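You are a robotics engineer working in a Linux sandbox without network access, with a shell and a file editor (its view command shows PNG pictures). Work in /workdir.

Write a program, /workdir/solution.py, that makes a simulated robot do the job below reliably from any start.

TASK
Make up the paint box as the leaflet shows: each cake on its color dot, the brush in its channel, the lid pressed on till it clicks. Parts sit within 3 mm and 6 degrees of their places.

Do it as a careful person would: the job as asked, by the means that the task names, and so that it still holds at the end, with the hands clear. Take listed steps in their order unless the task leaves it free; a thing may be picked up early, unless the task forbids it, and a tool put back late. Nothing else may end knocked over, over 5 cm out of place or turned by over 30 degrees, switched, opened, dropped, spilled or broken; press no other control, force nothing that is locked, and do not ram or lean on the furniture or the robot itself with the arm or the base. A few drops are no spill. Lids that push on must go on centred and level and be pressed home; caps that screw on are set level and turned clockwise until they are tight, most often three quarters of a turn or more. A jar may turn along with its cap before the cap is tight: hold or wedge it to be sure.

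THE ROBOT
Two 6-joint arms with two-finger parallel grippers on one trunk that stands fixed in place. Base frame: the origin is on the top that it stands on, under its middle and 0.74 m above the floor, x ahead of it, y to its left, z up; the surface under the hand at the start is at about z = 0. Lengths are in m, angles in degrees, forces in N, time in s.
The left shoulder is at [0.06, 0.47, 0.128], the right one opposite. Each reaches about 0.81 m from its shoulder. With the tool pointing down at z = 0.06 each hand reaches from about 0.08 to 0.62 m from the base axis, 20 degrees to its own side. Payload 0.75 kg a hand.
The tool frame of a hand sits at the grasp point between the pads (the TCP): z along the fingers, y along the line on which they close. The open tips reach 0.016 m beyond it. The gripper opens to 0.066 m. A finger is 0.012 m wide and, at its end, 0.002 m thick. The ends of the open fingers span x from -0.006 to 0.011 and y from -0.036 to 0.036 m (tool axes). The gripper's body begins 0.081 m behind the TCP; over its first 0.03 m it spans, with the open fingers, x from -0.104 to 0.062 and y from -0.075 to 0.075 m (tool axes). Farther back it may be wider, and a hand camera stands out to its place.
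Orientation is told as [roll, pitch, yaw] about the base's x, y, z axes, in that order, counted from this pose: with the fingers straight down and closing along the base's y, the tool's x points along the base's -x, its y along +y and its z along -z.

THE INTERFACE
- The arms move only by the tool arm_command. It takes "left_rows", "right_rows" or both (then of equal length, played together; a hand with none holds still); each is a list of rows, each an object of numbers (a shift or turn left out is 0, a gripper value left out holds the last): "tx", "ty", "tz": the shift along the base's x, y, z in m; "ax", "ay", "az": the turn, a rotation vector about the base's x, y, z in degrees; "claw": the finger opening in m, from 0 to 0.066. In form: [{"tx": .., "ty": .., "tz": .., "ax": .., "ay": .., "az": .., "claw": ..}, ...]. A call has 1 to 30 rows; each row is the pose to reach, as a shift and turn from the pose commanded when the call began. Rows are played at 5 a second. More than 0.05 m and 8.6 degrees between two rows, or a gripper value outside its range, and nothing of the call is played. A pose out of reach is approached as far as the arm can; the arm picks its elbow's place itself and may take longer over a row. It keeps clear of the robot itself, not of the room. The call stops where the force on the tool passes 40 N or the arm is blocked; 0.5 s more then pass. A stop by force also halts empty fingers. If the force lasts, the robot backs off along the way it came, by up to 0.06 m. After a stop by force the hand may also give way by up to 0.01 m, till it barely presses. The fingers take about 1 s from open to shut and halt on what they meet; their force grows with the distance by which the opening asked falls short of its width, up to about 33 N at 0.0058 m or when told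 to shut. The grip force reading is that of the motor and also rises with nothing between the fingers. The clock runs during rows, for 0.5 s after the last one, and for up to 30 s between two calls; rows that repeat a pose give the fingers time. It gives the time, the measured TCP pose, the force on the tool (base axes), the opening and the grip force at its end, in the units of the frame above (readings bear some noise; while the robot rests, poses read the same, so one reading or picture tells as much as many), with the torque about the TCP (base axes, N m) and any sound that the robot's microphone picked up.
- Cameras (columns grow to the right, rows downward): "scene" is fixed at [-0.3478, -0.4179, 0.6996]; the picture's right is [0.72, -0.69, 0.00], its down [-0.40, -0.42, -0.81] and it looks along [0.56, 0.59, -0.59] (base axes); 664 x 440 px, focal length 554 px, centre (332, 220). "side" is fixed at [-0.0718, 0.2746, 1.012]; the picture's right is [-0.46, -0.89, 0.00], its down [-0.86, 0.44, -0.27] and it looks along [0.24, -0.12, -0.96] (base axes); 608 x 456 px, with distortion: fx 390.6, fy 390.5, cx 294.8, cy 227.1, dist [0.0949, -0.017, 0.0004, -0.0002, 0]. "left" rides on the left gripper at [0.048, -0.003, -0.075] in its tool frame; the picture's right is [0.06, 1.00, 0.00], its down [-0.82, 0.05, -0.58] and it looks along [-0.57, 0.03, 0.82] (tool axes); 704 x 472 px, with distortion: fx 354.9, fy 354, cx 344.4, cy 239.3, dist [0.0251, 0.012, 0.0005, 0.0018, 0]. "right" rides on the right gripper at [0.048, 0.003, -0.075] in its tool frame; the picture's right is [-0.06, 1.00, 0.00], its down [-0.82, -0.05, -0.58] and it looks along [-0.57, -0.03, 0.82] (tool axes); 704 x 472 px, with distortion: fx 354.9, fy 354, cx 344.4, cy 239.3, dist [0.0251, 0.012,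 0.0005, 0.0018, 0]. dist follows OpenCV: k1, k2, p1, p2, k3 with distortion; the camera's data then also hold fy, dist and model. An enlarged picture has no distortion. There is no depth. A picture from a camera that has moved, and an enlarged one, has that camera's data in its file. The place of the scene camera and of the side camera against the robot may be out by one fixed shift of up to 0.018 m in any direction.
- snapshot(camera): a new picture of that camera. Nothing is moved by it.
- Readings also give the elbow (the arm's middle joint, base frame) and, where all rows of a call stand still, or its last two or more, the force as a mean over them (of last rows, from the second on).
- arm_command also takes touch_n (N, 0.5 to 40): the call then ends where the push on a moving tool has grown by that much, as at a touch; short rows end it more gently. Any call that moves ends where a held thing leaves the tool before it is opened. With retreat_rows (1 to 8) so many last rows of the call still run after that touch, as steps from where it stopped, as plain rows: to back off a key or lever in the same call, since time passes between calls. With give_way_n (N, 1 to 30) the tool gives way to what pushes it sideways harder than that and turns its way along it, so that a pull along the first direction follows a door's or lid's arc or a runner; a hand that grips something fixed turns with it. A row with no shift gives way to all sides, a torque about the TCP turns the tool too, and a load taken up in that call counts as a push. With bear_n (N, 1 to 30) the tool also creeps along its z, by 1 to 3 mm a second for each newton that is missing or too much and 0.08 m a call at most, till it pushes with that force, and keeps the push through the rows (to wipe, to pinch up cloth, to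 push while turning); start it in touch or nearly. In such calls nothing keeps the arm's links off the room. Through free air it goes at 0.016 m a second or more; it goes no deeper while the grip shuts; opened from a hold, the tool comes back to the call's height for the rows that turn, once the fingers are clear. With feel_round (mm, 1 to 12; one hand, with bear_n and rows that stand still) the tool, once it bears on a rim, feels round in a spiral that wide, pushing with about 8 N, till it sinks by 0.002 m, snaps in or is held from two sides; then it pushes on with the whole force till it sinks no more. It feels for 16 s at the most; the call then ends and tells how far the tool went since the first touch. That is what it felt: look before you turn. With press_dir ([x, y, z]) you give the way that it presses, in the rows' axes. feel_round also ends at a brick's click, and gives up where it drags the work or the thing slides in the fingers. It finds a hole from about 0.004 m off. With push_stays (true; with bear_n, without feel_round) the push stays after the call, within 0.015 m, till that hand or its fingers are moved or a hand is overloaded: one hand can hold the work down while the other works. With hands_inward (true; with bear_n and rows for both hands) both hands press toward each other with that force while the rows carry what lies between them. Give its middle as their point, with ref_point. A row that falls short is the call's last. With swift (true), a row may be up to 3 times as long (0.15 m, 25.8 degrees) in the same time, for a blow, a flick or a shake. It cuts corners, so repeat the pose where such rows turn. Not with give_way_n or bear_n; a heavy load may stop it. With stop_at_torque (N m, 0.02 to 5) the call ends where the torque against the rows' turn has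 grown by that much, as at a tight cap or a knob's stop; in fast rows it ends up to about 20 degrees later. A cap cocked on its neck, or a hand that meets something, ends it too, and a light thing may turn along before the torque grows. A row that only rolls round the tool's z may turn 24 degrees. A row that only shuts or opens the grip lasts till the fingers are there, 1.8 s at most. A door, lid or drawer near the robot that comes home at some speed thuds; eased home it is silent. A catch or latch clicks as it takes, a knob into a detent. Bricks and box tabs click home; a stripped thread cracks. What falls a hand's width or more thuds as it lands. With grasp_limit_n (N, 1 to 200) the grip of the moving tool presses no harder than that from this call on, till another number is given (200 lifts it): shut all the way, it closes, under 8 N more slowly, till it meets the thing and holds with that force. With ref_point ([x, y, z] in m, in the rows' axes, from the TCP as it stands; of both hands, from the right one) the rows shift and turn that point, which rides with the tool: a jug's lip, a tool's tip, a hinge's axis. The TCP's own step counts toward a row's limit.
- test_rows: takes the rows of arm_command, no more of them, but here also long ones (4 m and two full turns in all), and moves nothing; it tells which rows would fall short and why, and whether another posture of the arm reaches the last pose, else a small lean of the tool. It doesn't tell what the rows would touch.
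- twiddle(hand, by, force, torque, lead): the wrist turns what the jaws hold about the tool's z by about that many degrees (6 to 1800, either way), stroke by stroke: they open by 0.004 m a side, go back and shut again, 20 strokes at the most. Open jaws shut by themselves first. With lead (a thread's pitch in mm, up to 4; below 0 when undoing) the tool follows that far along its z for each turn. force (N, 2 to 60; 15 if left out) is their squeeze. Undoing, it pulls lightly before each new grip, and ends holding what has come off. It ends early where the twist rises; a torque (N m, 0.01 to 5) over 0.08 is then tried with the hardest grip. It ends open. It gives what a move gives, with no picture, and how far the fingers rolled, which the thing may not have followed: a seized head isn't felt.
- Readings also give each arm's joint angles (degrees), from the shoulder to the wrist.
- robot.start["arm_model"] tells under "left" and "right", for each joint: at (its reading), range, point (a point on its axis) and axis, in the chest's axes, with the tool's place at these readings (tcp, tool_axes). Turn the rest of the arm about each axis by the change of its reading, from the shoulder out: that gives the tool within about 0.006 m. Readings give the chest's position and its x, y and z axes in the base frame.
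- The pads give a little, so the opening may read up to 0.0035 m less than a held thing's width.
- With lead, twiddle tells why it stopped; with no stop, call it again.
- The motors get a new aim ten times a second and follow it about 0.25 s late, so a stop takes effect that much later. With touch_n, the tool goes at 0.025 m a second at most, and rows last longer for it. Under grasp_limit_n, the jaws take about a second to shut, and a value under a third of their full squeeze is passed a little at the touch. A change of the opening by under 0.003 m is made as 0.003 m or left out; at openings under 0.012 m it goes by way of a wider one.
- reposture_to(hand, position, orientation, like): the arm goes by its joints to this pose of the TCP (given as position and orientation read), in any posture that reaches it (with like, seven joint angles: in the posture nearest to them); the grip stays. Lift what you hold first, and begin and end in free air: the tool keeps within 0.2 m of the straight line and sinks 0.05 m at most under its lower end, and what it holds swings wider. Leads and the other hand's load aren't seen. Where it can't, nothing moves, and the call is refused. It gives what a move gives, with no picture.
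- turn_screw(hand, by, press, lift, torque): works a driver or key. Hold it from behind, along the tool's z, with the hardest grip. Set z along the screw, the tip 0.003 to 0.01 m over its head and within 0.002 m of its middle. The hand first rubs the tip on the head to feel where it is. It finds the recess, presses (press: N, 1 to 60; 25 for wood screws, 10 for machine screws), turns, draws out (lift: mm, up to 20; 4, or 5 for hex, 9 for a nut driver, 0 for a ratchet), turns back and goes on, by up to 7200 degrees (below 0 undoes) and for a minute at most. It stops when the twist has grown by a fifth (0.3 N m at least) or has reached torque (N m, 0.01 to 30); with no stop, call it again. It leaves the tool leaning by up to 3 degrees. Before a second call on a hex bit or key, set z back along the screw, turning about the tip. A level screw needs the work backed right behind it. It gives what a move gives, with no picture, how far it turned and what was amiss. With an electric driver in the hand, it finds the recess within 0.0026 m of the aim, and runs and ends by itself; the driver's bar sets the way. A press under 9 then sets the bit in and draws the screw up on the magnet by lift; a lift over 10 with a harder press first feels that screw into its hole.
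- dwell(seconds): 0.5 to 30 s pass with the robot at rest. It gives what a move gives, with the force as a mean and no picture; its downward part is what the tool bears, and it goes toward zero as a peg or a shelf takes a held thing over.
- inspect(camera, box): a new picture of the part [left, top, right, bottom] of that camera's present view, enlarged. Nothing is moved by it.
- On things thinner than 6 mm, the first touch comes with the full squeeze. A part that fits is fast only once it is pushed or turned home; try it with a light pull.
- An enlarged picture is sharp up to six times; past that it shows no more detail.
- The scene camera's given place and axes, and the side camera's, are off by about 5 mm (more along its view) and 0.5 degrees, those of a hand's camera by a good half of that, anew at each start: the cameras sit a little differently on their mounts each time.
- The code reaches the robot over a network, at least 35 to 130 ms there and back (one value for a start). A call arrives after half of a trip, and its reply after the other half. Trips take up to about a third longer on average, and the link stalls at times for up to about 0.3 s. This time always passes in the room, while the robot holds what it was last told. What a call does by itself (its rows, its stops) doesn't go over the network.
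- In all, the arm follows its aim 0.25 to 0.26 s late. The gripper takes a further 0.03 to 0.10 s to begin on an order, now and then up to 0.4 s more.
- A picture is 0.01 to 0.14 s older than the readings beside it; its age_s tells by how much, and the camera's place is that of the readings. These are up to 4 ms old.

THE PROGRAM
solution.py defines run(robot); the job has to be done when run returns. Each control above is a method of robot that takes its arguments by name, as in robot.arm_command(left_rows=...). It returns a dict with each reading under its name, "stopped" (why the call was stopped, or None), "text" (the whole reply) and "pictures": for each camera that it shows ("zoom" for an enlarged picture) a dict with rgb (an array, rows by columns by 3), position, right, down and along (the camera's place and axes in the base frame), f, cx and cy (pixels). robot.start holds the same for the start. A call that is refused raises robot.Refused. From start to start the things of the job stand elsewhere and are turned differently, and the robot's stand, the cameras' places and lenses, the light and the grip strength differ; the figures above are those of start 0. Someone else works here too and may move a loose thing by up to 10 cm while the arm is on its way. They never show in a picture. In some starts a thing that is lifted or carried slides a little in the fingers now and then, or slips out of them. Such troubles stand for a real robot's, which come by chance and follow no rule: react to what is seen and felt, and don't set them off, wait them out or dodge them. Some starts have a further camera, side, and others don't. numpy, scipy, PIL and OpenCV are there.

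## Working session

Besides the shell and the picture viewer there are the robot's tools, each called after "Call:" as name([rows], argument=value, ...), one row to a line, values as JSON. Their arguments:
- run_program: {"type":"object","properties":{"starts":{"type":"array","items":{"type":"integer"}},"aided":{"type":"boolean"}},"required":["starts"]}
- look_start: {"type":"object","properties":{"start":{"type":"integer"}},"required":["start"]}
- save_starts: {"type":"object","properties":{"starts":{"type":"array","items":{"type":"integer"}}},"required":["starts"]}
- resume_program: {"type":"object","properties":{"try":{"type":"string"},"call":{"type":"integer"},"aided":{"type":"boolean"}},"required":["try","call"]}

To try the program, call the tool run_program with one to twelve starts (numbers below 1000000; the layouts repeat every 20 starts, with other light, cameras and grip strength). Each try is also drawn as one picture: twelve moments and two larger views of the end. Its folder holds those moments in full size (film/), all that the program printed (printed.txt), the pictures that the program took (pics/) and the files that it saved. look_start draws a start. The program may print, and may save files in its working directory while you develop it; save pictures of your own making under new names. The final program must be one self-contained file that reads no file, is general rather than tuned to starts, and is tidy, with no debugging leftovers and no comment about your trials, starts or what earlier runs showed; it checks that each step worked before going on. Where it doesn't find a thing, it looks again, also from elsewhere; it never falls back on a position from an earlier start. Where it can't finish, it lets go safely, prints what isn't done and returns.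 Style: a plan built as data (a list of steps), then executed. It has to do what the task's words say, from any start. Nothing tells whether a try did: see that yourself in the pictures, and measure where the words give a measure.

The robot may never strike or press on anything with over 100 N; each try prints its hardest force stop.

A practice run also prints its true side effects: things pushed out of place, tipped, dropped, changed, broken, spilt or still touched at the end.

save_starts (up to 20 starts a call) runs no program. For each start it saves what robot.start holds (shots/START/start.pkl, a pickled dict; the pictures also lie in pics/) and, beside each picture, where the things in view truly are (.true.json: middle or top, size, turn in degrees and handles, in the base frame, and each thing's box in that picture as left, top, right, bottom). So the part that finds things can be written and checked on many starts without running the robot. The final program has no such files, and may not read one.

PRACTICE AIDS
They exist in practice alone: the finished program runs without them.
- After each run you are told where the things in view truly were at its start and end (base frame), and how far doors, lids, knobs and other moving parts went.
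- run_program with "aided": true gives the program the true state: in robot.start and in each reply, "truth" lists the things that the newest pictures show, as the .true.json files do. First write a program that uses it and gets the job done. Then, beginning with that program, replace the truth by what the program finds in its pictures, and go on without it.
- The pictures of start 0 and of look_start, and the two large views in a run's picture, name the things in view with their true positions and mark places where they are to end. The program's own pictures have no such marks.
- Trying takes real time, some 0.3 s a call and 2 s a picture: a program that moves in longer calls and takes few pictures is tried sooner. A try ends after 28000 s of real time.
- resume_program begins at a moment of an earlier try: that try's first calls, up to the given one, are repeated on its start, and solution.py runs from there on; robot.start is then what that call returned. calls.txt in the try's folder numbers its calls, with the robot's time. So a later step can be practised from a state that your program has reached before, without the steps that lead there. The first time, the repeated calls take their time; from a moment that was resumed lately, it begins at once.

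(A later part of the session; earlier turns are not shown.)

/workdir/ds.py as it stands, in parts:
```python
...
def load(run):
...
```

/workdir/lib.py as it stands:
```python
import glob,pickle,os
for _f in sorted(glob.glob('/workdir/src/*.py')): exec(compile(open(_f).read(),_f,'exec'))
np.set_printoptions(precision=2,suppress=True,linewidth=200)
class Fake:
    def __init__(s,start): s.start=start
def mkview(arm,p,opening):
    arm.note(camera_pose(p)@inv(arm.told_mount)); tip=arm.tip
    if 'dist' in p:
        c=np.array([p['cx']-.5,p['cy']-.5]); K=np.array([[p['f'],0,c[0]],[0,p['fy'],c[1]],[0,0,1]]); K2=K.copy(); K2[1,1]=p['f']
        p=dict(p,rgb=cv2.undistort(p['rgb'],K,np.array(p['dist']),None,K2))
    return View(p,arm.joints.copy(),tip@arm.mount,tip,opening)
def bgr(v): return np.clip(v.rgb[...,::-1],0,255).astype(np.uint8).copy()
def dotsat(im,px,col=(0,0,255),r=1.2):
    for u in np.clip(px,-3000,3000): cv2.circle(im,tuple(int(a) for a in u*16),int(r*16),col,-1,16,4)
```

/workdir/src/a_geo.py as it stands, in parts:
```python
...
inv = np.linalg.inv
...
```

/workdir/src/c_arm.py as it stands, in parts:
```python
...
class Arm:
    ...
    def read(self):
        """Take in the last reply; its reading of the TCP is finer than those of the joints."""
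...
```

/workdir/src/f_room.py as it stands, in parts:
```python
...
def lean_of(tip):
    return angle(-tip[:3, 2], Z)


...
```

```bash
cd /workdir && cat src/h_cakes.py src/i_brush.py
```

```text
# ------------------------------------------------------------------ placing the cakes

CARRY = 52.0            # height of the fingertips while a part is carried
SQUEEZE = 25            # N
TILT = (12.0, 8.0)      # of a cake as it goes into its well: about its length and about its width
INSET = 2.6             # of its low corner from the well's walls


def take(bench, name, grasp, width, spare, squeeze=SQUEEZE):
    """Come down on a part and close the fingers.  Returns the tip's pose as they closed."""
    arm = bench.active
    for rise in (0, 2, 4):
        arm.go(moved(grasp, Z * 15), claw=width + spare)
        arm.settle(grasp, 1.8)
        arm.lower(moved(grasp, Z * rise))
        arm.settle(grasp, 1.5, tries=2)
        say("  grasp off", gap(grasp, arm.tip), "lean", lean_of(grasp), "reach", norm((grasp[:3, 3] - arm.pivots[0])[:2]))
        if arm.off(grasp)[2] > -2.4:
            break
        arm.go(moved(grasp, Z * 32))
    tip = arm.tip
    opening = arm.grip(0, grasp_limit_n=squeeze)
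    say("  held", opening)
    if not width - 4 < opening < width + 2.5:
        arm.grip(width + spare)
        raise Trouble(f"the fingers closed to {opening:.0f} mm on the {name}")
    return tip


def study_cake(bench, colour):
    """Look closely at a cake.  Returns a grasp for it, with the hand drawn back from there."""
    arm, place = bench.active, bench.cakes[colour][:3, 3]
    choices = [((yaw / 180) ** 2 + (norm(lean) / 15) ** 2, viewing(place, 75, yaw, lean))
               for yaw in range(-150, 181, 30) for lean in ((0, 0, 0), Y * -15, Y * -25, Y * 15, X * 15, X * -15)]
    travel(arm, best_pose(arm, choices, WIDE, bench.boxes(colour), room=10), bench.boxes(), hold=2, claw=WIDE)
    blob = bench.see_cake(arm, colour, [bench.sightings.pop(colour)] if colour in bench.sightings else [])
    if blob is None:
        bench.misread.append((colour, place))
    for _ in range(3):
        if blob is None:
            bench.search(colour, place)
            raise Trouble(f"the {colour} cake wasn't at its place any more")
        cake, grasp = bench.cakes[colour], approach_cake(bench, colour)
        blob = bench.see_cake(arm, colour, [blob], known=True)
        fresh = bench.cakes[colour]
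        if blob is not None and alike(cake, fresh, 4, 8):
            return fresh @ frame(rotation=np.diag(np.sign(np.diag(cake[:3, :3].T @ fresh[:3, :3])))) @ inv(cake) @ grasp
    raise Trouble(f"the pictures of the {colour} cake don't agree")


def approach_cake(bench, colour):
    """Choose a grasp for a cake and go to just short of it."""
    arm, cake = bench.active, bench.cakes[colour]
    present = arm.tip
    choices = [(cost + (norm(gap(pose, present)[3:]) / 400) ** 2, pose) for cost, pose in cake_grasps(cake)]
    grasp = best_pose(arm, choices, lambda pose: 2 * CAKE_HALF[np.abs(pose[:3, 1] @ cake[:3, :3]).argmax()] + 11,
                      bench.boxes(colour), (0, 15, 38), room=2.5)
    travel(arm, backed(grasp, 38), bench.boxes(), hold=2)
    return grasp


def lift_cake(bench, colour, grasp):
    arm, cake = bench.active, bench.cakes[colour]
    axis = np.abs(grasp[:3, 1] @ cake[:3, :3]).argmax()
    grip = inv(take(bench, f"{colour} cake", grasp, 2 * CAKE_HALF[axis], 11)) @ cake
    bench.held = colour, moved(grip, -Y * grip[1, 3], spin_onto(grip[:3, axis], Y * np.sign(grip[1, axis])))
    arm.go(backed(grasp, 12), moved(backed(grasp, 25), Z * max(CARRY - 20 - grasp[2, 3], 10)))
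    check_grip(bench)


def check_grip(bench, view=None):
    """See how the held cake sits between the fingers."""
    arm, (colour, grip) = bench.active, bench.held
    found, share = held_cake(view or arm.look(carry(arm.tip, grip[:3, 3]), 26), colour, grip)
    say("  grip", found[:3, 3], gap(found, grip), share)
    if arm.opening < 9 or share < 0.35:
        raise Trouble(f"the {colour} cake isn't seen between the fingers")
    bench.held = colour, found


def seat_pose(bench):
    """The tip pose that has the held cake seated in its well; None if this arm or grip won't do."""
    arm, (colour, grip) = bench.active, bench.held
    seat = bench.case @ well(colour)
    tips = [seat @ frame(rotation=np.diag(flip)) @ inv(grip)
            for flip in ((1, 1, 1), (-1, -1, 1), (1, -1, -1), (-1, 1, -1))]
    tip = max(tips, key=lambda tip: -2 * tip[2, 2] + arm.side * tip[1, 0])
    lowest = carry(inv(bench.case) @ tip, [(-5, 0, 0), (5, 0, 0)])[:, 2].min()
    within_reach = arm is bench.by_nearness(seat[:3, 3])[0] or arm.reaches(seat, -25)
    if within_reach and abs(grip[1, 0]) > 0.998 and lean_of(tip) < 20 and RIM - 0.5 < lowest < RIM + 5:
        return tip
    return None


def set_down(bench):
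    """Lay the held cake flat on a free part of the board, near the arm that is to seat it."""
    arm, (colour, grip) = bench.active, bench.held
    taker = bench.by_nearness((bench.case @ well(colour))[:3, 3])[0]
    things = bench.boxes(colour, "table", "board")
    outline = np.array([*itertools.product((-23, -11, 0, 11, 23), (-10, 0, 10), (-6, 6))])
    alike_part = {"red": (bench.part("brush"), BRUSH_HALF + 14),
                  "purple": (bench.part("lid") @ frame(LABEL), np.r_[LABEL_HALF, 0] + 20)}
    things += [alike_part[colour]] if colour in alike_part else []
    by_ends = abs(grip[1, 0]) > 0.9 and abs(grip[2, 2]) > 0.9
    spots = []
    for x, y, yaw in itertools.product(range(-90, 91, 4), range(-280, 281, 10), (0, 90)):
        spot = bench.board @ frame((x, y, BOARD / 2 + CAKE_HALF[2]), turn(Z * yaw))
        if arm.reaches(spot) and not arm.reaches(spot, 260 - REACH):
            room = min(box_distance(carry(spot, outline), *box).min() for box in things)
            stretch = max(0, *(norm((spot[:3, 3] - each.pivots[0])[:2]) - 480 for each in (arm, taker)))
            if room > (3 if by_ends else 20):
                spots.append((9 / room + min(stretch / 60, 2) + 2 * (not taker.reaches(spot))
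                              + norm(gap(spot, arm.tip)[:2]) / 900, spot))
    chosen, choices = [], []
    for cost, spot in sorted(spots, key=lambda each: each[0]):
        if len(chosen) < 5 and all(norm(gap(spot, other)[:2]) > 40 for other in chosen):
            chosen.append(spot)
            choices += [(cost + extra, tip) for extra, tip in layings(spot, grip)]
    boxes = bench.boxes(colour)
    tip = best_pose(arm, choices, arm.opening + 11, boxes, (0, 20, 38), room=2)
    say("  set down", (tip @ grip)[:3, 3], "lean", lean_of(tip), "tilt", tilt_of(tip @ grip))
    travel(arm, moved(tip, Z * 36), boxes, carry(grip, SIGNS * CAKE_HALF))
    arm.go(moved(tip, Z * 22), hold=2)
    check_grip(bench)
    arm.lower(moved(tip, Z * -0.5))
    say("  down", arm.off(tip))
    let_go(bench, 11)
    arm.go(backed(tip, 15), backed(tip, 40))


def let_go(bench, spare):
    """Open the fingers, and note where that leaves the held part."""
    arm, (name, grip) = bench.active, bench.held
    bench.note(name, arm.tip @ grip)
    bench.held = None
    arm.grip(arm.opening + spare)


def seat_cake(bench):
    """Dip one corner of the held cake into its well, slide it home against the walls and let go."""
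    arm, (colour, grip) = bench.active, bench.held
    seat = well(colour)
    drift = gap(bench.case, bench.board @ LAID_OUT["case"])
    toward = np.array([1 if drift[0] < -2 else -1, arm.side])
    low = np.r_[toward, -1] * CAKE_HALF
    tilt = turn(Y * toward[0] * TILT[1]) @ turn(X * -toward[1] * TILT[0])

    def dipped(inset, height):
        """The tip pose with the cake's low corner so far inside the well's corner and over the rim."""
        corner = np.r_[seat[:2, 3] + toward * (WELL_HALF - inset), RIM + height]
        return bench.case @ frame(corner, tilt) @ frame(-low) @ inv(bench.case @ seat) @ level

    def state():
        """The low corner's two insets and its height."""
        corner = carry(inv(bench.case) @ arm.tip, point)
        return np.r_[WELL_HALF - toward * (corner[:2] - seat[:2, 3]), corner[2] - RIM]

    level = seat_pose(bench)
    travel(arm, dipped(INSET, 30), bench.boxes(colour), carry(grip, SIGNS * CAKE_HALF))
    for _ in range(3):
        arm.go(dipped(INSET, 15), hold=2)
        view = arm.look(carry(bench.case, seat[:3, 3] - X * 7), 48)
        check_grip(bench, view)
        bench.follow_case(view, [(view.tip @ bench.held[1], CAKE_HALF)])
        level = seat_pose(bench)
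        if level is None:
            return
        point = carry(inv(level) @ bench.case @ seat, low)
        say("  hover", toward, state())
        arm.settle(dipped(INSET, 0), 1.5, point, 2)
        arm.inch(dipped(INSET, 4), point)
        arm.settle(dipped(INSET, 0), 0.9, point)
        say("  near", state())
        for depth in (3.4, 4, 5.5):
            arm.inch(dipped(INSET, -depth), point, touching=True, rows=3)
            say("  dipped", state(), arm.reply[arm.name + "_wrist_force"])
            if state()[2] < -2:
                break
        if state()[2] < -2 and slide(arm, dipped, lambda: state()[:2], point, 0.3):
            let_go(bench, 5.5)
            arm.go(moved(arm.tip, Z * 14))
            arm.go(dipped(INSET, 32), hold=2, claw=WIDE)
            return
        arm.go(moved(arm.tip, Z * 12), dipped(INSET, 28))


def slide(arm, pose_at, gaps, point, enough):
    """Slide a held part sideways till two gaps read closed, leading by more wherever it lags."""
    beyond = np.full(2, 0.8 - enough)
    for _ in range(5):
        arm.inch(pose_at(-beyond, 0), point, sink=False, touching=True)
        say("  slid", gaps(), arm.reply[arm.name + "_wrist_force"])
        if gaps().max() < enough:
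            return True
        beyond = np.where(gaps() < enough, 0.2 - gaps(), beyond + np.minimum(gaps() - enough, 1.5))
    return False


def place_cake(bench, colour):
    """Bring a cake into its well, by way of the board if it needs another grip or the other arm."""
    if colour in bench.filled:
        return
    for _ in range(6):
        if colour not in bench.cakes:
            bench.search(colour)
        arm = bench.by_nearness((bench.case @ well(colour))[:3, 3])[0]
        if not arm.reaches(bench.cakes[colour]):
            arm = bench.by_nearness(bench.cakes[colour][:3, 3])[0]
        say(colour, arm.name, bench.cakes[colour][:3, 3])
        bench.use(arm)
        grasp = study_cake(bench, colour)
        for _ in range(3):
            lift_cake(bench, colour, grasp)
            if seat_pose(bench) is not None:
                seat_cake(bench)
            if bench.held:
                set_down(bench)
                break
            if bench.check_seat(colour):
                return
            grasp = approach_cake(bench, colour)
    raise Trouble(f"the {colour} cake won't go into its well")


def check_cakes(bench):
    """See from above that every cake is still in its well, and put right any that isn't."""
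    view = bench.in_case(bench.find_case())
    for colour in COLOURS:
        if colour in bench.filled and not shows_cake(view, colour, bench.filled):
            say("  doubt", colour)
            bench.use(bench.by_nearness((bench.case @ well(colour))[:3, 3])[0])
            bench.check_seat(colour, at_hand=False)
    for colour in COLOURS:
        place_cake(bench, colour)


# ------------------------------------------------------------------ placing the brush

BRUSH_SEAT = frame((CHANNEL, 0.6, FLOOR + BRUSH_HALF[2]))
BRUSH_LINE = along(-Y * BRUSH_HALF, Y * BRUSH_HALF, 12)


def refit(bench, name, views):
    """Fit the brush or the lid to fresh views, starting from its known pose."""
    pose, share = track(views, EDGES[name], bench.parts[name], [2, 2, 1, 1, 0.5, 1], (4, 2, 1, 0.6), 5)
    say("  refit", name, gap(pose, bench.parts[name]), share)
    if share < 0.55:
        raise Trouble(f"the {name} wasn't at its place any more")
    bench.parts[name] = pose
    return pose


def check_long_grip(bench):
    """See how the held brush or lid sits between the fingers; it can slide and swing along them."""
    arm, (name, grip) = bench.active, bench.held
    view, best = arm.look(), (None, 0.0)
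    for shift, swing in itertools.product((0, -6, 6), (0, -4, 4, -8, 8)):
        guess = view.tip @ moved(grip, X * shift, Y * swing)
        best = best_fit([best, track([view], EDGES[name], guess, [0.4, 3, 2, 2, 0.3, 0.5], (4, 2, 1, 0.6), 5)])
        if best[1] > 0.8:
            break
    say("  grip", name, gap(inv(view.tip) @ best[0], grip), best[1], arm.opening)
    if best[1] < 0.5:
        raise Trouble(f"the {name} isn't seen between the fingers")
    bench.held = name, inv(view.tip) @ best[0]
    return view


def pick_long(bench, name, grasps, targets, width, spare):
    """Take the brush or the lid by the best (cost, grasp in its frame) that also reaches the targets."""
    def squared(grasp):
        grip = inv(grasp)
        return moved(grip, -Y * grip[1, 3], spin_onto(grip[:3, 0], Y * np.sign(grip[1, 0])))

    def onward(tip):
        return [target @ inv(squared(inv(part) @ tip)) for target in targets]

    first, part = bench.find_part(name), bench.parts[name]
    boxes = bench.boxes(name)
    choices = [(cost, part @ grasp) for cost, grasp in grasps if clearance([part @ grasp], width, boxes) > -2]
    for arm in bench.by_nearness((part + bench.case)[:3, 3] / 2):
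        with contextlib.suppress(Trouble):
            tip = best_pose(bench.use(arm), choices, width + spare, boxes, (0, 15, 38), 2.5, onward)
            break
    else:
        raise Trouble(f"neither hand can bring the {name} to the case")
    grasp = inv(part) @ tip
    view = bench.view_from(arm, backed(tip, 38))
    refit(bench, name, [view])
    part = refit(bench, name, [first, view])
    bench.held = name, squared(inv(part) @ take(bench, name, part @ grasp, width, spare))
    arm.go(moved(arm.tip, Z * 12), moved(arm.tip, Z * max(CARRY - arm.tip[2, 3], 20)), pace=14, hold=2)
    check_long_grip(bench)


def place_brush(bench):
    """Lower the brush between the edges of its channel and let it drop in."""
    def set_pose(height):
        """The brush so far over the rim, rolled so that the fingers lean away from the cakes."""
        return bench.case @ moved(BRUSH_SEAT, (-0.8, 0, RIM - FLOOR + height), Y * -18)

    def over(height):
        return set_pose(height) @ inv(bench.held[1])

    bench.find_case()
    grasps = [(0.5 * (yaw < 0) + ((y + 20) / 25) ** 2 + (roll / 15) ** 2 + (pitch / 15) ** 2,
               hand_pose((0, y, 0), yaw, X * pitch + Y * roll) @ frame(Z * 3))
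              for yaw, y, roll, pitch in itertools.product((90, -90), (-20, 0, 20), (0, 15, -15), (0, 12, -12, 24, -24))]
    pick_long(bench, "brush", grasps, [set_pose(0), set_pose(32)], 2 * BRUSH_HALF[0], 14)
    arm = bench.active
    travel(arm, over(32), bench.boxes("brush"), carry(bench.held[1], BRUSH_LINE))
    arm.go(arm.above(over(0), 17), hold=2)
    view = check_long_grip(bench)
    bench.follow_case(view, [(view.tip @ bench.held[1], BRUSH_HALF)])
    say("  hover", gap(over(17), arm.tip))
    arm.settle(over(0), 1.2)
    arm.lower(over(0), within=0.8)
    arm.settle(over(0), 0.9)
    say("  over", gap(over(0), arm.tip))
    clear = over(32)
    let_go(bench, 7)
    arm.go(backed(arm.tip, 10), clear, pace=14)
    check_brush(bench)


def check_brush(bench):
    """See from above that the brush lies in its channel."""
    def plain_edges(view, pose):
        return Edges([brush_edges(view, pose).rows])

    view = bench.in_case(bench.find_case())
    pose, share = track([view], plain_edges, BRUSH_SEAT, [2, 3, 0.01, 0.01, 0.01, 1], (4, 2, 1), 5)
    bench.parts["brush"] = bench.case @ pose
    off = gap(pose, BRUSH_SEAT)
    say("BRUSH", off, share)
    if share < 0.6 or norm(off[:2]) > 3 or abs(off[5]) > 1.5:
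        raise Trouble("the brush doesn't lie in its channel")
```

```bash
cd /workdir && cat src/j_lid.py src/k_plan.py; cat summ.py
```

```text
# ------------------------------------------------------------------ closing the lid

LID_SEAT = frame((0, 0, FLANGE + 2 * LID_HALF[2]))
LID_INSIDE = WALL_HALF + 0.8
LID_TILT = (4.0, 1.0)   # as it goes on: about its length and about its width
OUTSET = 2.2            # of its low corner from the case's walls


def put_lid(bench):
    """Dip one corner of the lid over the case's corner, slide it against the walls and let go."""
    def dipped(outset, height):
        """The tip pose with the lid's low corner so far outside the case's corner and over its rim."""
        corner = np.r_[toward * (WALL_HALF + outset), RIM + height]
        return bench.case @ frame(corner, tilt) @ frame(-low) @ inv(bench.held[1])

    def state():
        """The low corner's two outsets and its height."""
        corner = carry(inv(bench.case) @ arm.tip @ bench.held[1], low)
        return np.r_[toward * corner[:2] - WALL_HALF, corner[2] - RIM]

    def tilts():
        return turn_vector((inv(bench.case) @ arm.tip @ bench.held[1])[:3, :3])

    bench.find_case()
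    grasps = [((pitch / 15) ** 2 + 0.1 * (yaw > 0), hand_pose((0, 0, -10), yaw, X * pitch))
              for yaw, pitch in itertools.product((90, -90), (0, 10, -10, 20, -20, 30, -30))]
    seat = bench.case @ LID_SEAT
    pick_long(bench, "lid", grasps, [seat, moved(seat, Z * 35)], 2 * LID_HALF[0], 8)
    arm = bench.active
    toward = np.array([-1, arm.side])
    low = np.r_[toward * LID_INSIDE, -2 * LID_HALF[2]]
    tilt = turn(Y * toward[0] * LID_TILT[0]) @ turn(X * -toward[1] * LID_TILT[1])
    travel(arm, dipped(OUTSET, 30), bench.boxes("lid"), carry(bench.held[1] @ TO_LID_MIDDLE, SIGNS * LID_HALF), pace=16)
    arm.go(arm.above(dipped(OUTSET, -4), 19), hold=2)
    bench.follow_case(check_long_grip(bench))
    point = carry(bench.held[1], low * (1, 0, 1))
    say("  hover", state(), tilts())
    arm.settle(dipped(OUTSET, 0), 1.0, point)
    arm.inch(dipped(OUTSET, 4), point)
    arm.settle(dipped(OUTSET, 0), 0.8, point)
    say("  near", state(), tilts())
    arm.clicked = False
    for depth in (3.6, 4.2, 5.5):
        arm.inch(dipped(OUTSET, -depth), point, touching=True, rows=3)
        say("  dipped", state(), tilts(), arm.reply[arm.name + "_wrist_force"])
        if state()[2] < -2.4:
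            break
    slide(arm, dipped, lambda: state()[:2], point, 0.0)
    bench.shut = arm.clicked
    let_go(bench, 9)
    arm.go(backed(arm.tip, 14), backed(arm.tip, 35), pace=14)


def lid_is_on(bench):
    """Whether the lid is seen to lie level and centred on the case."""
    view = bench.find_case()
    seat = bench.case @ LID_SEAT
    lid, share = track([view], lid_edges, moved(seat, Z * 2), [3, 3, 3, 1, 4, 1], (4, 2, 1, 0.6), 4)
    off = gap(inv(bench.case) @ lid, LID_SEAT)
    say("LID", off, share)
    if share > 0.6:
        bench.parts["lid"] = lid
    return share > 0.6 and (np.abs(off - np.r_[Z * 1.5, 0, 0, 0]) < (1.5, 1.5, 2.2, 0.7, 2.5, 0.8)).all()


def press_lid(bench, y):
    """Press on the lid with the open fingers, harder by steps, till it clicks."""
    spot = bench.case @ LID_SEAT @ frame(Y * y)
    arm = bench.use(bench.by_nearness(spot[:3, 3])[0])
    tip = spot @ hand_pose((0, 0, 0), -90 * arm.side)
    travel(arm, moved(tip, Z * 30), bench.boxes(), claw=36)
    arm.clicked = False
    arm.go(arm.above(tip, 14))
    arm.lower(moved(tip, Z * 3))
    say("  press", y, gap(tip, arm.tip))
    for force in (10, 18, 24, 30):
        if arm.clicked or arm.play([arm.aim] * 10, bear_n=force):
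            break
        say("  pressed", force, gap(tip, arm.tip), arm.reply[arm.name + "_wrist_force"])
    bench.shut = arm.clicked
    arm.aim = arm.joints + arm.lead
    arm.go(moved(arm.tip, Z * 45))


def close_lid(bench):
    """Put the lid on, and press it in the middle and if need be at its ends."""
    if not bench.shut:
        put_lid(bench)
    for y in (0, 90, -90, None):
        if not lid_is_on(bench):
            raise Trouble("the lid doesn't lie level on the case")
        if bench.shut:
            return
        if y is not None:
            press_lid(bench, y)
    raise Trouble("the lid didn't click")


# ------------------------------------------------------------------ recovering

def put_back(bench):
    """Lay the held brush or lid where it was taken from."""
    arm, (name, grip) = bench.active, bench.held
    tip = bench.parts[name] @ inv(grip)
    travel(arm, moved(tip, Z * 30), bench.boxes(name))
    arm.go(moved(tip, Z * 15))
    arm.lower(tip)
    let_go(bench, 9)


def put_down_here(bench):
    """Lower the held part till it touches, and let go."""
    arm = bench.active
    with contextlib.suppress(Trouble):
        arm.go(moved(arm.tip, Z * (BOARD + 4 - arm.tip[2, 3])), pace=8, touch_n=5)
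    let_go(bench, 9)


def rise(arm):
    """Lift the hand out of whatever it is near."""
    for way in (Z, -arm.tip[:3, 2]):
        with contextlib.suppress(Trouble):
            if arm.tip[2, 3] < CARRY - 8:
                arm.go(moved(arm.tip, way * (CARRY - arm.tip[2, 3])), pace=14)


def recover(bench):
    """After trouble, get the fingers empty and clear of the work, and see where the case is."""
    arm = bench.active
    if bench.held and arm.grip(arm.claw) > 5:
        rise(arm)
        with contextlib.suppress(Trouble):
            (set_down if bench.held[0] in COLOURS else put_back)(bench)
    if bench.held and arm.grip(arm.claw) > 5:
        put_down_here(bench)
    if bench.held:
        name, grip = bench.held
        fallen = arm.tip @ grip
        bench.note(name, frame((*fallen[:2, 3], BOARD + CAKE_HALF[2]), turn(Z * heading(fallen[:3, 0]))))
        bench.held = None
    rise(arm)
    if len(bench.open_views) == len(bench.arms):
        bench.find_case()


def withdraw(bench):
    """Take both hands well clear of the box."""
    bench.park(bench.active)


# ------------------------------------------------------------------ the plan

Step = collections.namedtuple("Step", "what action arguments tries needed")

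# The cakes go in from both ends toward the middle.  One that fails is tried again when all are checked.
PLAN = [
    Step("calibrate the left arm", Bench.calibrate, ["left"], 3, True),
    Step("look over the left half", Bench.survey, ["left"], 2, False),
    Step("calibrate the right arm", Bench.calibrate, ["right"], 3, True),
    Step("look over the right half", Bench.survey, ["right"], 2, False),
    Step("find the brush", Bench.find_part, ["brush"], 1, False),
    Step("find the lid", Bench.find_part, ["lid"], 1, False),
    *[Step(f"put the {colour} cake on its dot", place_cake, [colour], 4, False)
      for colour in COLOURS[:4] + COLOURS[:3:-1]],
    Step("have every cake on its dot", check_cakes, [], 5, True),
    Step("lay the brush in its channel", place_brush, [], 6, True),
    Step("have every cake on its dot", check_cakes, [], 3, True),
    Step("press the lid on till it clicks", close_lid, [], 8, True),
    Step("take the hands clear", withdraw, [], 3, True),
]


def attempt(bench, step, troubles):
    """Carry out a step, recovering and trying again after trouble.  Returns whether it was done."""
    for _ in range(step.tries):
        try:
            step.action(bench, *step.arguments)
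            return True
        except troubles as trouble:
            print(f"Trying to {step.what}: {trouble}")
            say("TROUBLE", step.what, trouble)
        with contextlib.suppress(*troubles):
            recover(bench)
    return False


def run(robot):
    bench = Bench(robot)
    troubles = (Trouble, robot.Refused, np.linalg.LinAlgError, cv2.error)
    for number, step in enumerate(PLAN):
        if not attempt(bench, step, troubles) and step.needed:
            with contextlib.suppress(*troubles):
                withdraw(bench)
            print("Not done:", "; ".join(left.what for left in PLAN[number:-1] or [step]))
            return
    print("Done: the cakes and the brush are in, and the lid has clicked shut.")
import json,glob,pickle,sys
for s in range(20):
    th={}
    for f in glob.glob(f'shots/{s}/pics/*.true.json'):
        for t in json.load(open(f))['things']:
            th[(t['name'],tuple(t['centre']))]=t
    st=pickle.load(open(f'shots/{s}/start.pkl','rb'))
    print('==',s, st['left_position'],st['right_position'], 'sh',st['arm_model']['left']['point'][1],st['chest position'], 'scene',st['pictures']['scene']['position'],'side',st['pictures']['side']['position'])
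    cakes=[t for t in th.values() if t['name']=='paint cake']
    print('  cakes',len(cakes),set(tuple(t['size']) for t in cakes),' '.join('(%d,%d,%d|%d%s)'%(*[round(1000*c) for c in t['centre']],t['yaw'],'' if not t['tilt'] else ' T%d'%t['tilt']) for t in cakes))
    for t in th.values():
        if t['name']!='paint cake': print('  ',t['name'],t['centre'],t['size'],t['yaw'],t['tilt'],t['foot_top_z'])
```

```bash
cd /workdir && ls runs/022_start57 | head -20; grep -n "STEP\|TROUBLE" runs/022_start57/log.txt | tail -40; awk '/lay the brush/{f=1} f' runs/022_start57/log.txt | cut -c1-200 | head -90
```

```text
calls.txt
film
film.png
log.pkl
log.txt
pics
printed.txt
solution.py
1:   0| -1 STEP calibrate the left arm
3:  17|  7 STEP look over the left half
4:  33| 11 STEP calibrate the right arm
6:  51| 19 STEP look over the right half
7:  67| 23 STEP find the brush
9:  71| 24 STEP find the lid
11:  75| 25 STEP put the white cake on its dot
29: 110| 31 STEP put the yellow cake on its dot
55: 170| 41 STEP put the orange cake on its dot
72: 200| 47 STEP put the red cake on its dot
99: 247| 54 STEP put the black cake on its dot
125: 309| 64 STEP put the brown cake on its dot
151: 373| 74 STEP put the green cake on its dot
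211: 463| 84 STEP put the teal cake on its dot
246: 583| 98 STEP put the blue cake on its dot
265: 618|104 STEP put the purple cake on its dot
290: 684|114 STEP put the pink cake on its dot
308: 716|120 STEP have every cake on its dot
322: 720|121 STEP lay the brush in its channel
337: 753|127 STEP have every cake on its dot
359: 781|134 TROUBLE have every cake on its dot the blue cake wasn't at its place any more
372: 802|139 TROUBLE have every cake on its dot the blue cake wasn't at its place any more
385: 834|146 TROUBLE have every cake on its dot the blue cake wasn't at its place any more
 720|121 STEP lay the brush in its channel
 724|122   find case [-0.20 0.29 0.15 0.00 0.00 0.07] 1.00
 728|123   find brush [203.32 -30.67 21.02 -0.01 0.00 0.57] 1.00
 732|124   refit brush [-0.37 0.68 0.91 0.18 0.00 0.02] 1.00
 732|124   refit brush [-0.02 -0.16 0.55 -0.31 -0.00 -0.01] 0.96
 736|124   grasp off [-0.06 0.87 0.31 0.99 -0.10 -0.21] lean 0.14 reach 443.39
 737|124   held 8.10
 739|125   grip brush [0.30 -0.10 -0.46 0.00 0.12 0.05] 0.95 8.10
 743|126   grip brush [-0.11 -0.12 0.44 0.00 -0.24 -0.00] 0.90 8.10
 743|126   case [0.44 -0.00 -0.13 0.00 0.00 -0.05] 1.00
 743|126   hover [0.52 1.67 0.21 -1.27 0.27 0.04]
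 747|126   over [-0.34 -0.61 -0.50 -0.77 0.15 0.17]
 753|127   find case [-0.89 -0.37 0.25 0.00 0.00 -0.12] 0.95
 753|127 BRUSH [0.57 -0.07 -0.00 -0.00 -0.00 0.01] 0.90
 753|127 SAVED
 753|127 STEP have every cake on its dot
 757|128   find case [0.45 0.36 0.05 0.00 0.00 -0.05] 0.94
 757|128   shows white [-0.43 0.33 -0.00 -0.00 0.00 -0.05] 1.00 [65.33 0.03 0.96] True
 757|128   shows yellow [-0.43 0.05 -0.00 -0.00 0.00 -0.12] 1.00 [52.04 0.82 0.96] True
 757|128   shows orange [-0.50 -0.12 -0.00 -0.00 0.00 -0.46] 0.98 [24.53 0.86 0.97] True
 757|128   shows red [-0.08 -0.25 -0.00 -0.00 0.00 0.65] 1.00 [1.96 0.84 0.89] True
 757|128   shows pink [-0.12 -0.07 -0.00 -0.00 -0.00 1.01] 1.00 [334.33 0.33 1.00] True
 757|128   shows purple [-0.32 -0.63 -0.00 0.00 0.00 0.12] 1.00 [272.87 0.67 0.71] True
 757|128   shows blue [-0.30 0.44 -0.00 -0.00 -0.00 -0.17] 0.58 [226.90 0.32 0.54] False
 757|128   doubt blue
 761|129   case [-0.14 -0.11 -0.27 0.00 0.00 -0.04] 0.86
 765|130   case [0.20 -0.38 0.02 0.00 0.00 -0.04] 0.66
 765|130   SEATED? blue [0.12 1.34 -0.30 12.18 0.26 -0.03] 0.70
 765|130   shows teal [-0.45 -0.38 0.00 -0.00 0.00 0.67] 0.55 [224.36 0.75 0.85] False
 765|130   doubt teal
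 769|131   case [0.08 0.28 -0.12 0.00 0.00 0.06] 0.82
 773|132   case [-0.49 0.22 0.09 0.00 0.00 0.15] 0.64
 773|132   SEATED? teal [-0.73 0.94 1.80 6.22 3.00 0.11] 0.69
 773|132   shows green [-0.25 -0.54 -0.00 0.00 0.00 -0.01] 0.98 [117.50 0.67 0.78] True
 773|132   shows brown [-0.09 -0.15 -0.00 0.00 0.00 -0.21] 0.98 [20.65 0.69 0.60] True
 773|132   shows black [-0.28 -0.34 -0.01 0.01 0.00 0.26] 0.96 [34.20 0.20 0.21] True
 773|132 blue right [276.97 -59.89 18.10]
 781|134 TROUBLE have every cake on its dot the blue cake wasn't at its place any more
 785|135   find case [0.26 -0.27 0.12 0.00 0.00 -0.13] 0.80
 789|136   find case [-0.26 0.08 0.04 0.00 0.00 0.01] 0.80
 789|136   shows white [-0.39 0.31 -0.00 -0.00 0.00 -0.12] 0.98 [58.56 0.04 0.89] True
 789|136   shows yellow [-0.38 0.08 -0.00 -0.00 0.00 -0.08] 1.00 [50.98 0.84 0.88] True
 789|136   shows orange [-0.41 -0.11 -0.00 -0.00 -0.00 -0.40] 0.98 [23.33 0.86 0.90] True
 789|136   shows red [-0.11 -0.23 -0.00 -0.00 0.00 0.62] 1.00 [2.17 0.85 0.81] True
 789|136   shows pink [-0.14 -0.08 -0.00 0.00 0.00 0.89] 1.00 [337.84 0.37 0.97] True
 789|136   shows purple [-0.20 -0.63 0.00 0.00 -0.00 0.19] 1.00 [272.01 0.67 0.65] True
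 789|136   shows green [-0.15 -0.57 -0.00 0.00 0.00 -0.02] 0.98 [117.43 0.67 0.73] True
 789|136   shows brown [-0.02 -0.19 -0.00 0.00 0.00 -0.12] 0.98 [20.68 0.68 0.56] True
 789|136   shows black [-0.11 -0.41 -0.01 0.01 0.00 0.19] 0.98 [33.88 0.20 0.20] True
 789|136 blue right [266.42 -78.65 23.81]
 802|139 TROUBLE have every cake on its dot the blue cake wasn't at its place any more
 807|140   find case [0.28 -0.38 0.21 0.00 0.00 0.02] 0.79
 811|141   find case [-0.03 -0.01 -0.05 0.00 0.00 -0.06] 0.81
 811|141   shows white [-0.41 0.24 -0.00 -0.00 -0.00 -0.09] 0.98 [59.48 0.03 0.96] True
 811|141   shows yellow [-0.39 0.04 -0.00 -0.00 0.00 0.06] 0.98 [51.52 0.83 0.95] True
 811|141   shows orange [-0.41 -0.08 -0.00 -0.00 -0.00 -0.45] 0.98 [24.13 0.85 0.96] True
 811|141   shows red [-0.07 -0.18 -0.00 -0.00 0.00 0.48] 1.00 [1.98 0.84 0.88] True
 811|141   shows pink [-0.15 0.02 -0.00 0.00 0.00 0.83] 1.00 [334.32 0.34 1.00] True
 811|141   shows purple [-0.31 -0.54 -0.00 0.00 0.00 0.00] 1.00 [272.66 0.67 0.70] True
 811|141   shows green [-0.16 -0.51 -0.00 0.00 0.00 0.10] 0.98 [117.73 0.67 0.78] True
 811|141   shows brown [-0.02 -0.18 -0.00 0.00 0.00 -0.17] 0.98 [20.80 0.69 0.60] True
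 811|141   shows black [-0.15 -0.40 -0.01 0.01 0.00 0.22] 0.96 [34.56 0.20 0.21] True
 811|141 blue right [260.20 -76.00 24.70]
 834|146 TROUBLE have every cake on its dot the blue cake wasn't at its place any more
 840|147   find case [-0.23 0.28 -0.33 0.00 0.00 0.04] 0.79
 842|147 END time 968.00
```

```bash
cd /workdir && cat mont.py; python3 - <<'E'
exec(open('ds.py').read())
d,arms=load('runs/022_start57')
L=d['log']
ims=[]
for i in (121,122,123,124,125,126,127,130,133):
    im=cv2.imread(L[i]['file']); im=cv2.resize(im,(528,354)); cv2.putText(im,str(i),(5,20),0,.7,(0,0,255),2); ims.append(im)
    print(i,L[i]['h'],[ (np.round(np.array(t['centre'])*1000),t['yaw'],t['tilt']) for t in (L[i]['truth'] or []) if t['name']=='paint cake' and (t['centre'][2]>0.0205 or abs(t['centre'][1]+0.054)<0.01)])
cv2.imwrite('v/m.png',np.vstack([np.hstack(ims[k:k+3]) for k in (0,3,6)]))
E
```

```text
import cv2,sys,numpy as np
def mont(files,out,cols=3,size=(664,440),label=True):
    ims=[]
    for f in files:
        im=cv2.imread(f) if isinstance(f,str) else f
        im=cv2.resize(im,size,interpolation=cv2.INTER_AREA if im.shape[1]>size[0] else cv2.INTER_CUBIC)
        if label and isinstance(f,str): cv2.putText(im,f.split('/')[-1][:-4],(3,14),0,0.5,(0,255,255),1)
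        ims.append(im)
    while len(ims)%cols: ims.append(ims[0]*0)
    cv2.imwrite(out,np.vstack([np.hstack(ims[i:i+cols]) for i in range(0,len(ims),cols)]))
if __name__=='__main__':
    cols=int(sys.argv[2]); w=int(sys.argv[3])
    mont(sys.argv[4:],sys.argv[1],cols,(w,w*2//3))
121 right [(array([276., -60.,  19.]), -90.0, 0)]
122 right [(array([276., -60.,  19.]), -90.0, 0)]
123 right [(array([276., -60.,  19.]), -90.0, 0)]
124 right [(array([276., -60.,  19.]), -90.0, 0)]
125 right [(array([276., -60.,  19.]), -90.0, 0)]
126 right [(array([276., -60.,  19.]), -90.0, 0)]
127 right [(array([262., -78.,  32.]), 107.0, 0)]
130 right [(array([262., -78.,  32.]), 107.0, 0)]
133 right [(array([262., -78.,  32.]), 107.0, 0)]
```

View /workdir/v/m.png

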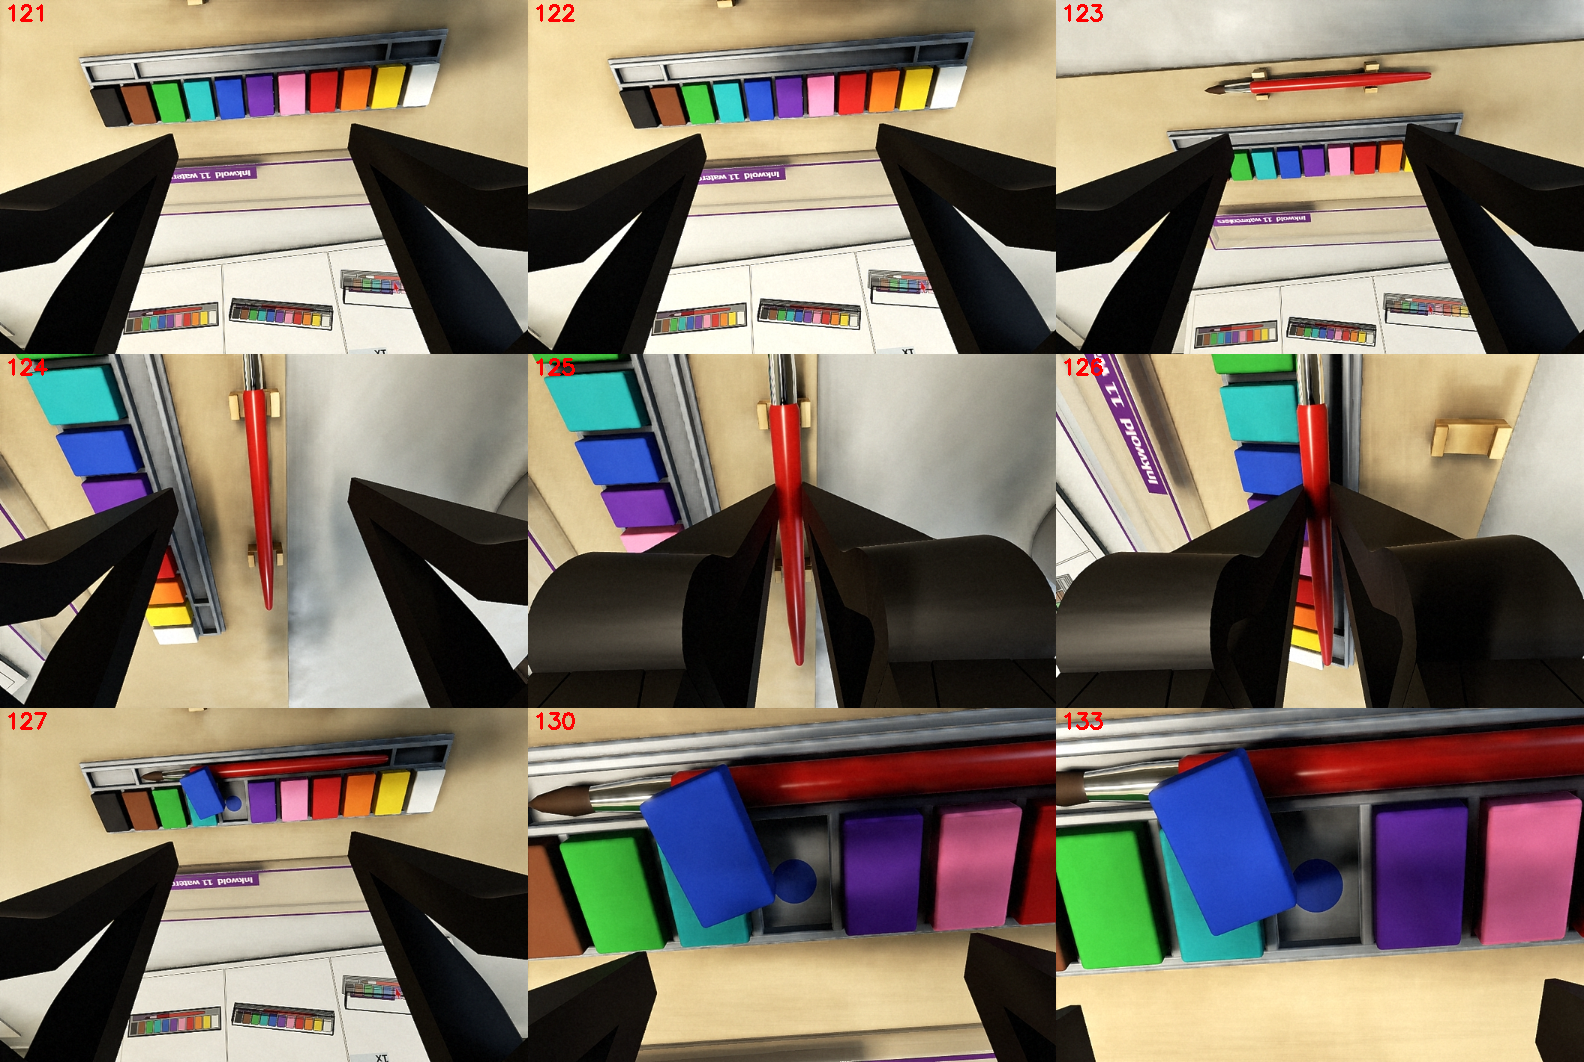

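```bash
cd /workdir && sed -n 738,756p runs/022_start57/calls.txt | cut -c1-250; python3 - <<'E'
exec(open('ds.py').read())
import glob
for run in sorted(glob.glob('runs/02[12]_start*')):
    d=pickle.load(open(run+'/log.pkl','rb'))
    lines=open(run+'/log.txt').read().split('\n')
    ov=[l for l in lines if '  over [' in l]
    if not ov: continue
    n=int(ov[0].split('|')[0])
    e=[e for e in d['log'] if e['n']<=n][-1]
    case=e['state']['case']
    print(run[-2:],ov[0][10:],)
    for m in d['moves']:
        if n-1<=m['n']<=n+2:
            t=inv(case)@m['tip1']
            print('     ',m['n'],np.round(t[:3,3],1),'lean %.1f'%lean_of(t),m['force'],m['cut'])
E
```

```text
738 859.9 s arm_command
739 860.0 s inspect
740 860.2 s test_rows
741 862.0 s arm_command
742 863.5 s arm_command
743 863.6 s inspect
744 864.9 s arm_command
745 866.4 s arm_command
746 867.8 s arm_command
747 869.2 s arm_command
748 870.7 s arm_command
749 872.4 s arm_command
750 872.5 s test_rows
751 872.7 s test_rows
752 877.1 s arm_command
753 877.3 s inspect
754 877.4 s test_rows
755 877.6 s test_rows
756 879.0 s arm_command
40  over [-0.26 0.45 -0.89 0.53 -0.01 -0.09]
      919 [-18.4 -19.3  16.1] lean 17.8 [-0.3, 0.1, -0.2] None
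      920 [-17.4 -19.4  11.3] lean 18.0 [0.4, -4.5, 0.2] None
      922 [-18.1 -16.7  39.9] lean 17.8 [0.9, 1.4, -1.3] None
41  over [0.13 -0.64 -0.09 -0.53 -0.26 0.13]
      713 [-17.6 -21.3  11.9] lean 17.8 [-0.1, 0.0, 0.0] None
      714 [-17.6 -19.1  10.1] lean 17.8 [0.0, 2.5, -0.3] None
      716 [-17.6 -19.5  40. ] lean 17.9 [0.7, 2.2, 0.7] None
42  over [-0.20 -0.11 -0.25 -1.55 -0.03 0.13]
      739 [-18.2 -19.7  16.7] lean 18.2 [-0.5, -2.8, -1.3] None
      740 [-18.1 -19.5  12.2] lean 18.0 [0.1, -0.5, -0.7] None
      742 [-17.2 -19.   44.9] lean 18.1 [0.0, -2.4, -1.2] None
43  over [-0.45 0.03 0.70 0.14 0.17 -0.18]
      701 [-16.5 -19.   11.1] lean 18.3 [-1.1, -3.9, -0.5] None
      702 [-16.6 -19.9   8. ] lean 18.2 [-0.4, -1.4, -0.8] None
      704 [-15.4 -16.7  41.3] lean 18.4 [-0.9, -1.1, -1.9] None
44  over [-0.41 0.09 0.03 1.50 0.48 -0.07]
      699 [-17.6 -21.1  11.1] lean 18.4 [0.5, -1.7, -0.2] None
      700 [-17.  -20.8   9.8] lean 18.5 [-0.5, -1.6, 0.0] None
      702 [-16.3 -19.3  41.5] lean 18.2 [0.4, -3.1, 0.4] None
45  over [0.35 0.62 0.43 -0.09 -0.00 -0.08]
      762 [-17.2 -21.8  10.4] lean 18.3 [0.3, -0.1, -0.5] None
      763 [-18.  -21.5  10.1] lean 18.1 [-0.9, 1.6, -0.5] None
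      765 [-16.6 -23.1  38.1] lean 18.2 [-0.2, -1.0, -1.5] None
46  over [-0.16 0.56 0.40 -0.41 0.07 0.07]
      727 [-17.6 -20.1  12.7] lean 18.1 [1.0, 2.5, 0.5] None
      728 [-17.8 -21.2  10.3] lean 18.1 [0.6, 5.1, 1.8] None
      730 [-17.6 -22.1  39.9] lean 17.9 [-0.2, -3.1, -1.6] None
47  over [-0.01 0.39 -0.19 0.63 0.20 -0.15]
      729 [-18.  -19.   18.1] lean 18.3 [-1.2, 5.4, -1.5] None
      730 [-17.9 -20.   11.4] lean 18.2 [-0.3, 2.9, -1.2] None
      732 [-17.4 -23.3  42.9] lean 18.3 [0.8, -2.4, 0.0] None
48  over [0.04 0.76 -0.83 -0.23 -0.13 -0.21]
      979 [-16.9 -20.9  14. ] lean 17.9 [-1.1, -2.7, -1.6] None
      980 [-16.9 -21.4   9.7] lean 17.9 [-0.2, -1.4, -0.4] None
      982 [-15.3 -19.2  41.2] lean 18.0 [0.6, -0.7, -1.0] None
49  over [-0.31 -0.26 0.38 0.09 0.07 -0.35]
      768 [-16.7 -20.8   9.6] lean 18.1 [0.3, 0.7, -0.3] None
      769 [-17.1 -19.6   9.6] lean 18.1 [0.0, 0.7, 0.2] None
      771 [-18.5 -20.   38.2] lean 17.8 [-0.7, -1.9, -0.7] None
50  over [0.39 0.24 -0.08 -0.52 -0.14 -0.00]
      817 [-18.1 -19.8  12.1] lean 17.9 [-0.2, 2.3, -0.4] None
      818 [-18.1 -19.8  10.3] lean 17.9 [0.3, 1.3, 0.5] None
      820 [-17.1 -21.3  39.6] lean 17.9 [-0.4, -1.5, -2.2] None
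51  over [0.06 0.14 -0.88 0.05 0.06 -0.13]
      892 [-17.1 -19.9  14.8] lean 17.9 [-0.3, -1.8, -0.1] None
      893 [-16.1 -20.1   7.9] lean 18.1 [0.5, -0.8, 0.5] None
      895 [-16.8 -22.6  33.8] lean 17.9 [1.1, 1.4, -0.9] None
52  over [-0.15 0.76 0.69 -0.51 -0.34 -0.07]
      752 [-17.1 -19.6  10.4] lean 17.8 [0.3, -0.1, -0.7] None
      753 [-16.7 -20.    8.3] lean 17.7 [-0.3, -3.1, -0.8] None
      755 [-18.  -19.1  37.5] lean 17.9 [0.1, -1.5, -0.7] None
53  over [0.14 0.29 -0.57 -0.32 0.11 -0.02]
      892 [-17.8 -19.4  11.8] lean 17.9 [0.5, -0.1, -0.2] None
      893 [-17.4 -19.9  10.5] lean 18.1 [-0.2, -1.5, -0.6] None
      895 [-17.9 -21.6  38.1] lean 18.1 [0.4, 2.5, -1.6] None
54  over [-0.15 -0.55 -0.08 0.33 0.39 -0.09]
      759 [-16.9 -18.2  11.1] lean 18.5 [0.4, -1.7, 0.4] None
      760 [-16.8 -17.3   9. ] lean 18.4 [0.6, -2.8, -0.2] None
      762 [-17.2 -17.1  10.4] lean 18.6 [0.0, 1.5, -2.3] out of reach
55  over [0.52 0.15 0.43 -0.55 -0.01 0.07]
      759 [-18.3 -19.9   9.7] lean 17.9 [-2.0, -5.2, -0.2] None
      760 [-18.2 -18.9   9.9] lean 18.0 [-0.2, -2.0, -1.7] None
      762 [-17.7 -19.6  39.3] lean 17.9 [-0.5, -3.4, -1.8] None
56  over [-0.45 0.28 0.42 -0.67 -0.33 -0.04]
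      802 [-17.6 -20.4  11.4] lean 17.8 [0.4, -1.3, -0.9] None
      803 [-17.3 -19.6   9.5] lean 17.7 [-0.1, 1.6, 0.6] None
      805 [-18.8 -20.9  36.6] lean 18.0 [0.0, 1.1, -0.7] None
57  over [-0.34 -0.61 -0.50 -0.77 0.15 0.17]
      746 [-16.7 -18.9  10.7] lean 18.1 [0.9, -0.9, -1.3] None
      747 [-16.6 -19.5   9.7] lean 18.2 [-1.0, -2.6, -1.0] None
      749 [-14.3 -19.1  41.8] lean 18.2 [0.1, 3.0, -0.7] None
58  over [-0.60 0.02 -0.24 0.22 -0.16 -0.25]
      807 [-17.9 -16.9  15.1] lean 17.7 [0.7, 1.3, -0.9] None
      808 [-17.5 -16.5  10.9] lean 17.9 [-0.1, -1.3, -0.4] None
      810 [-17.4 -16.1  39.8] lean 18.0 [-0.3, -1.0, -1.3] None
59  over [-0.34 -0.53 -1.14 -0.08 0.07 -0.00]
      812 [-16.6 -21.4   9.2] lean 18.1 [0.2, 0.3, 0.0] None
      813 [-16.4 -19.4   9.3] lean 18.1 [0.8, 1.4, 0.9] None
      815 [-15.9 -18.   37.8] lean 18.0 [0.5, -1.1, -1.2] None
```

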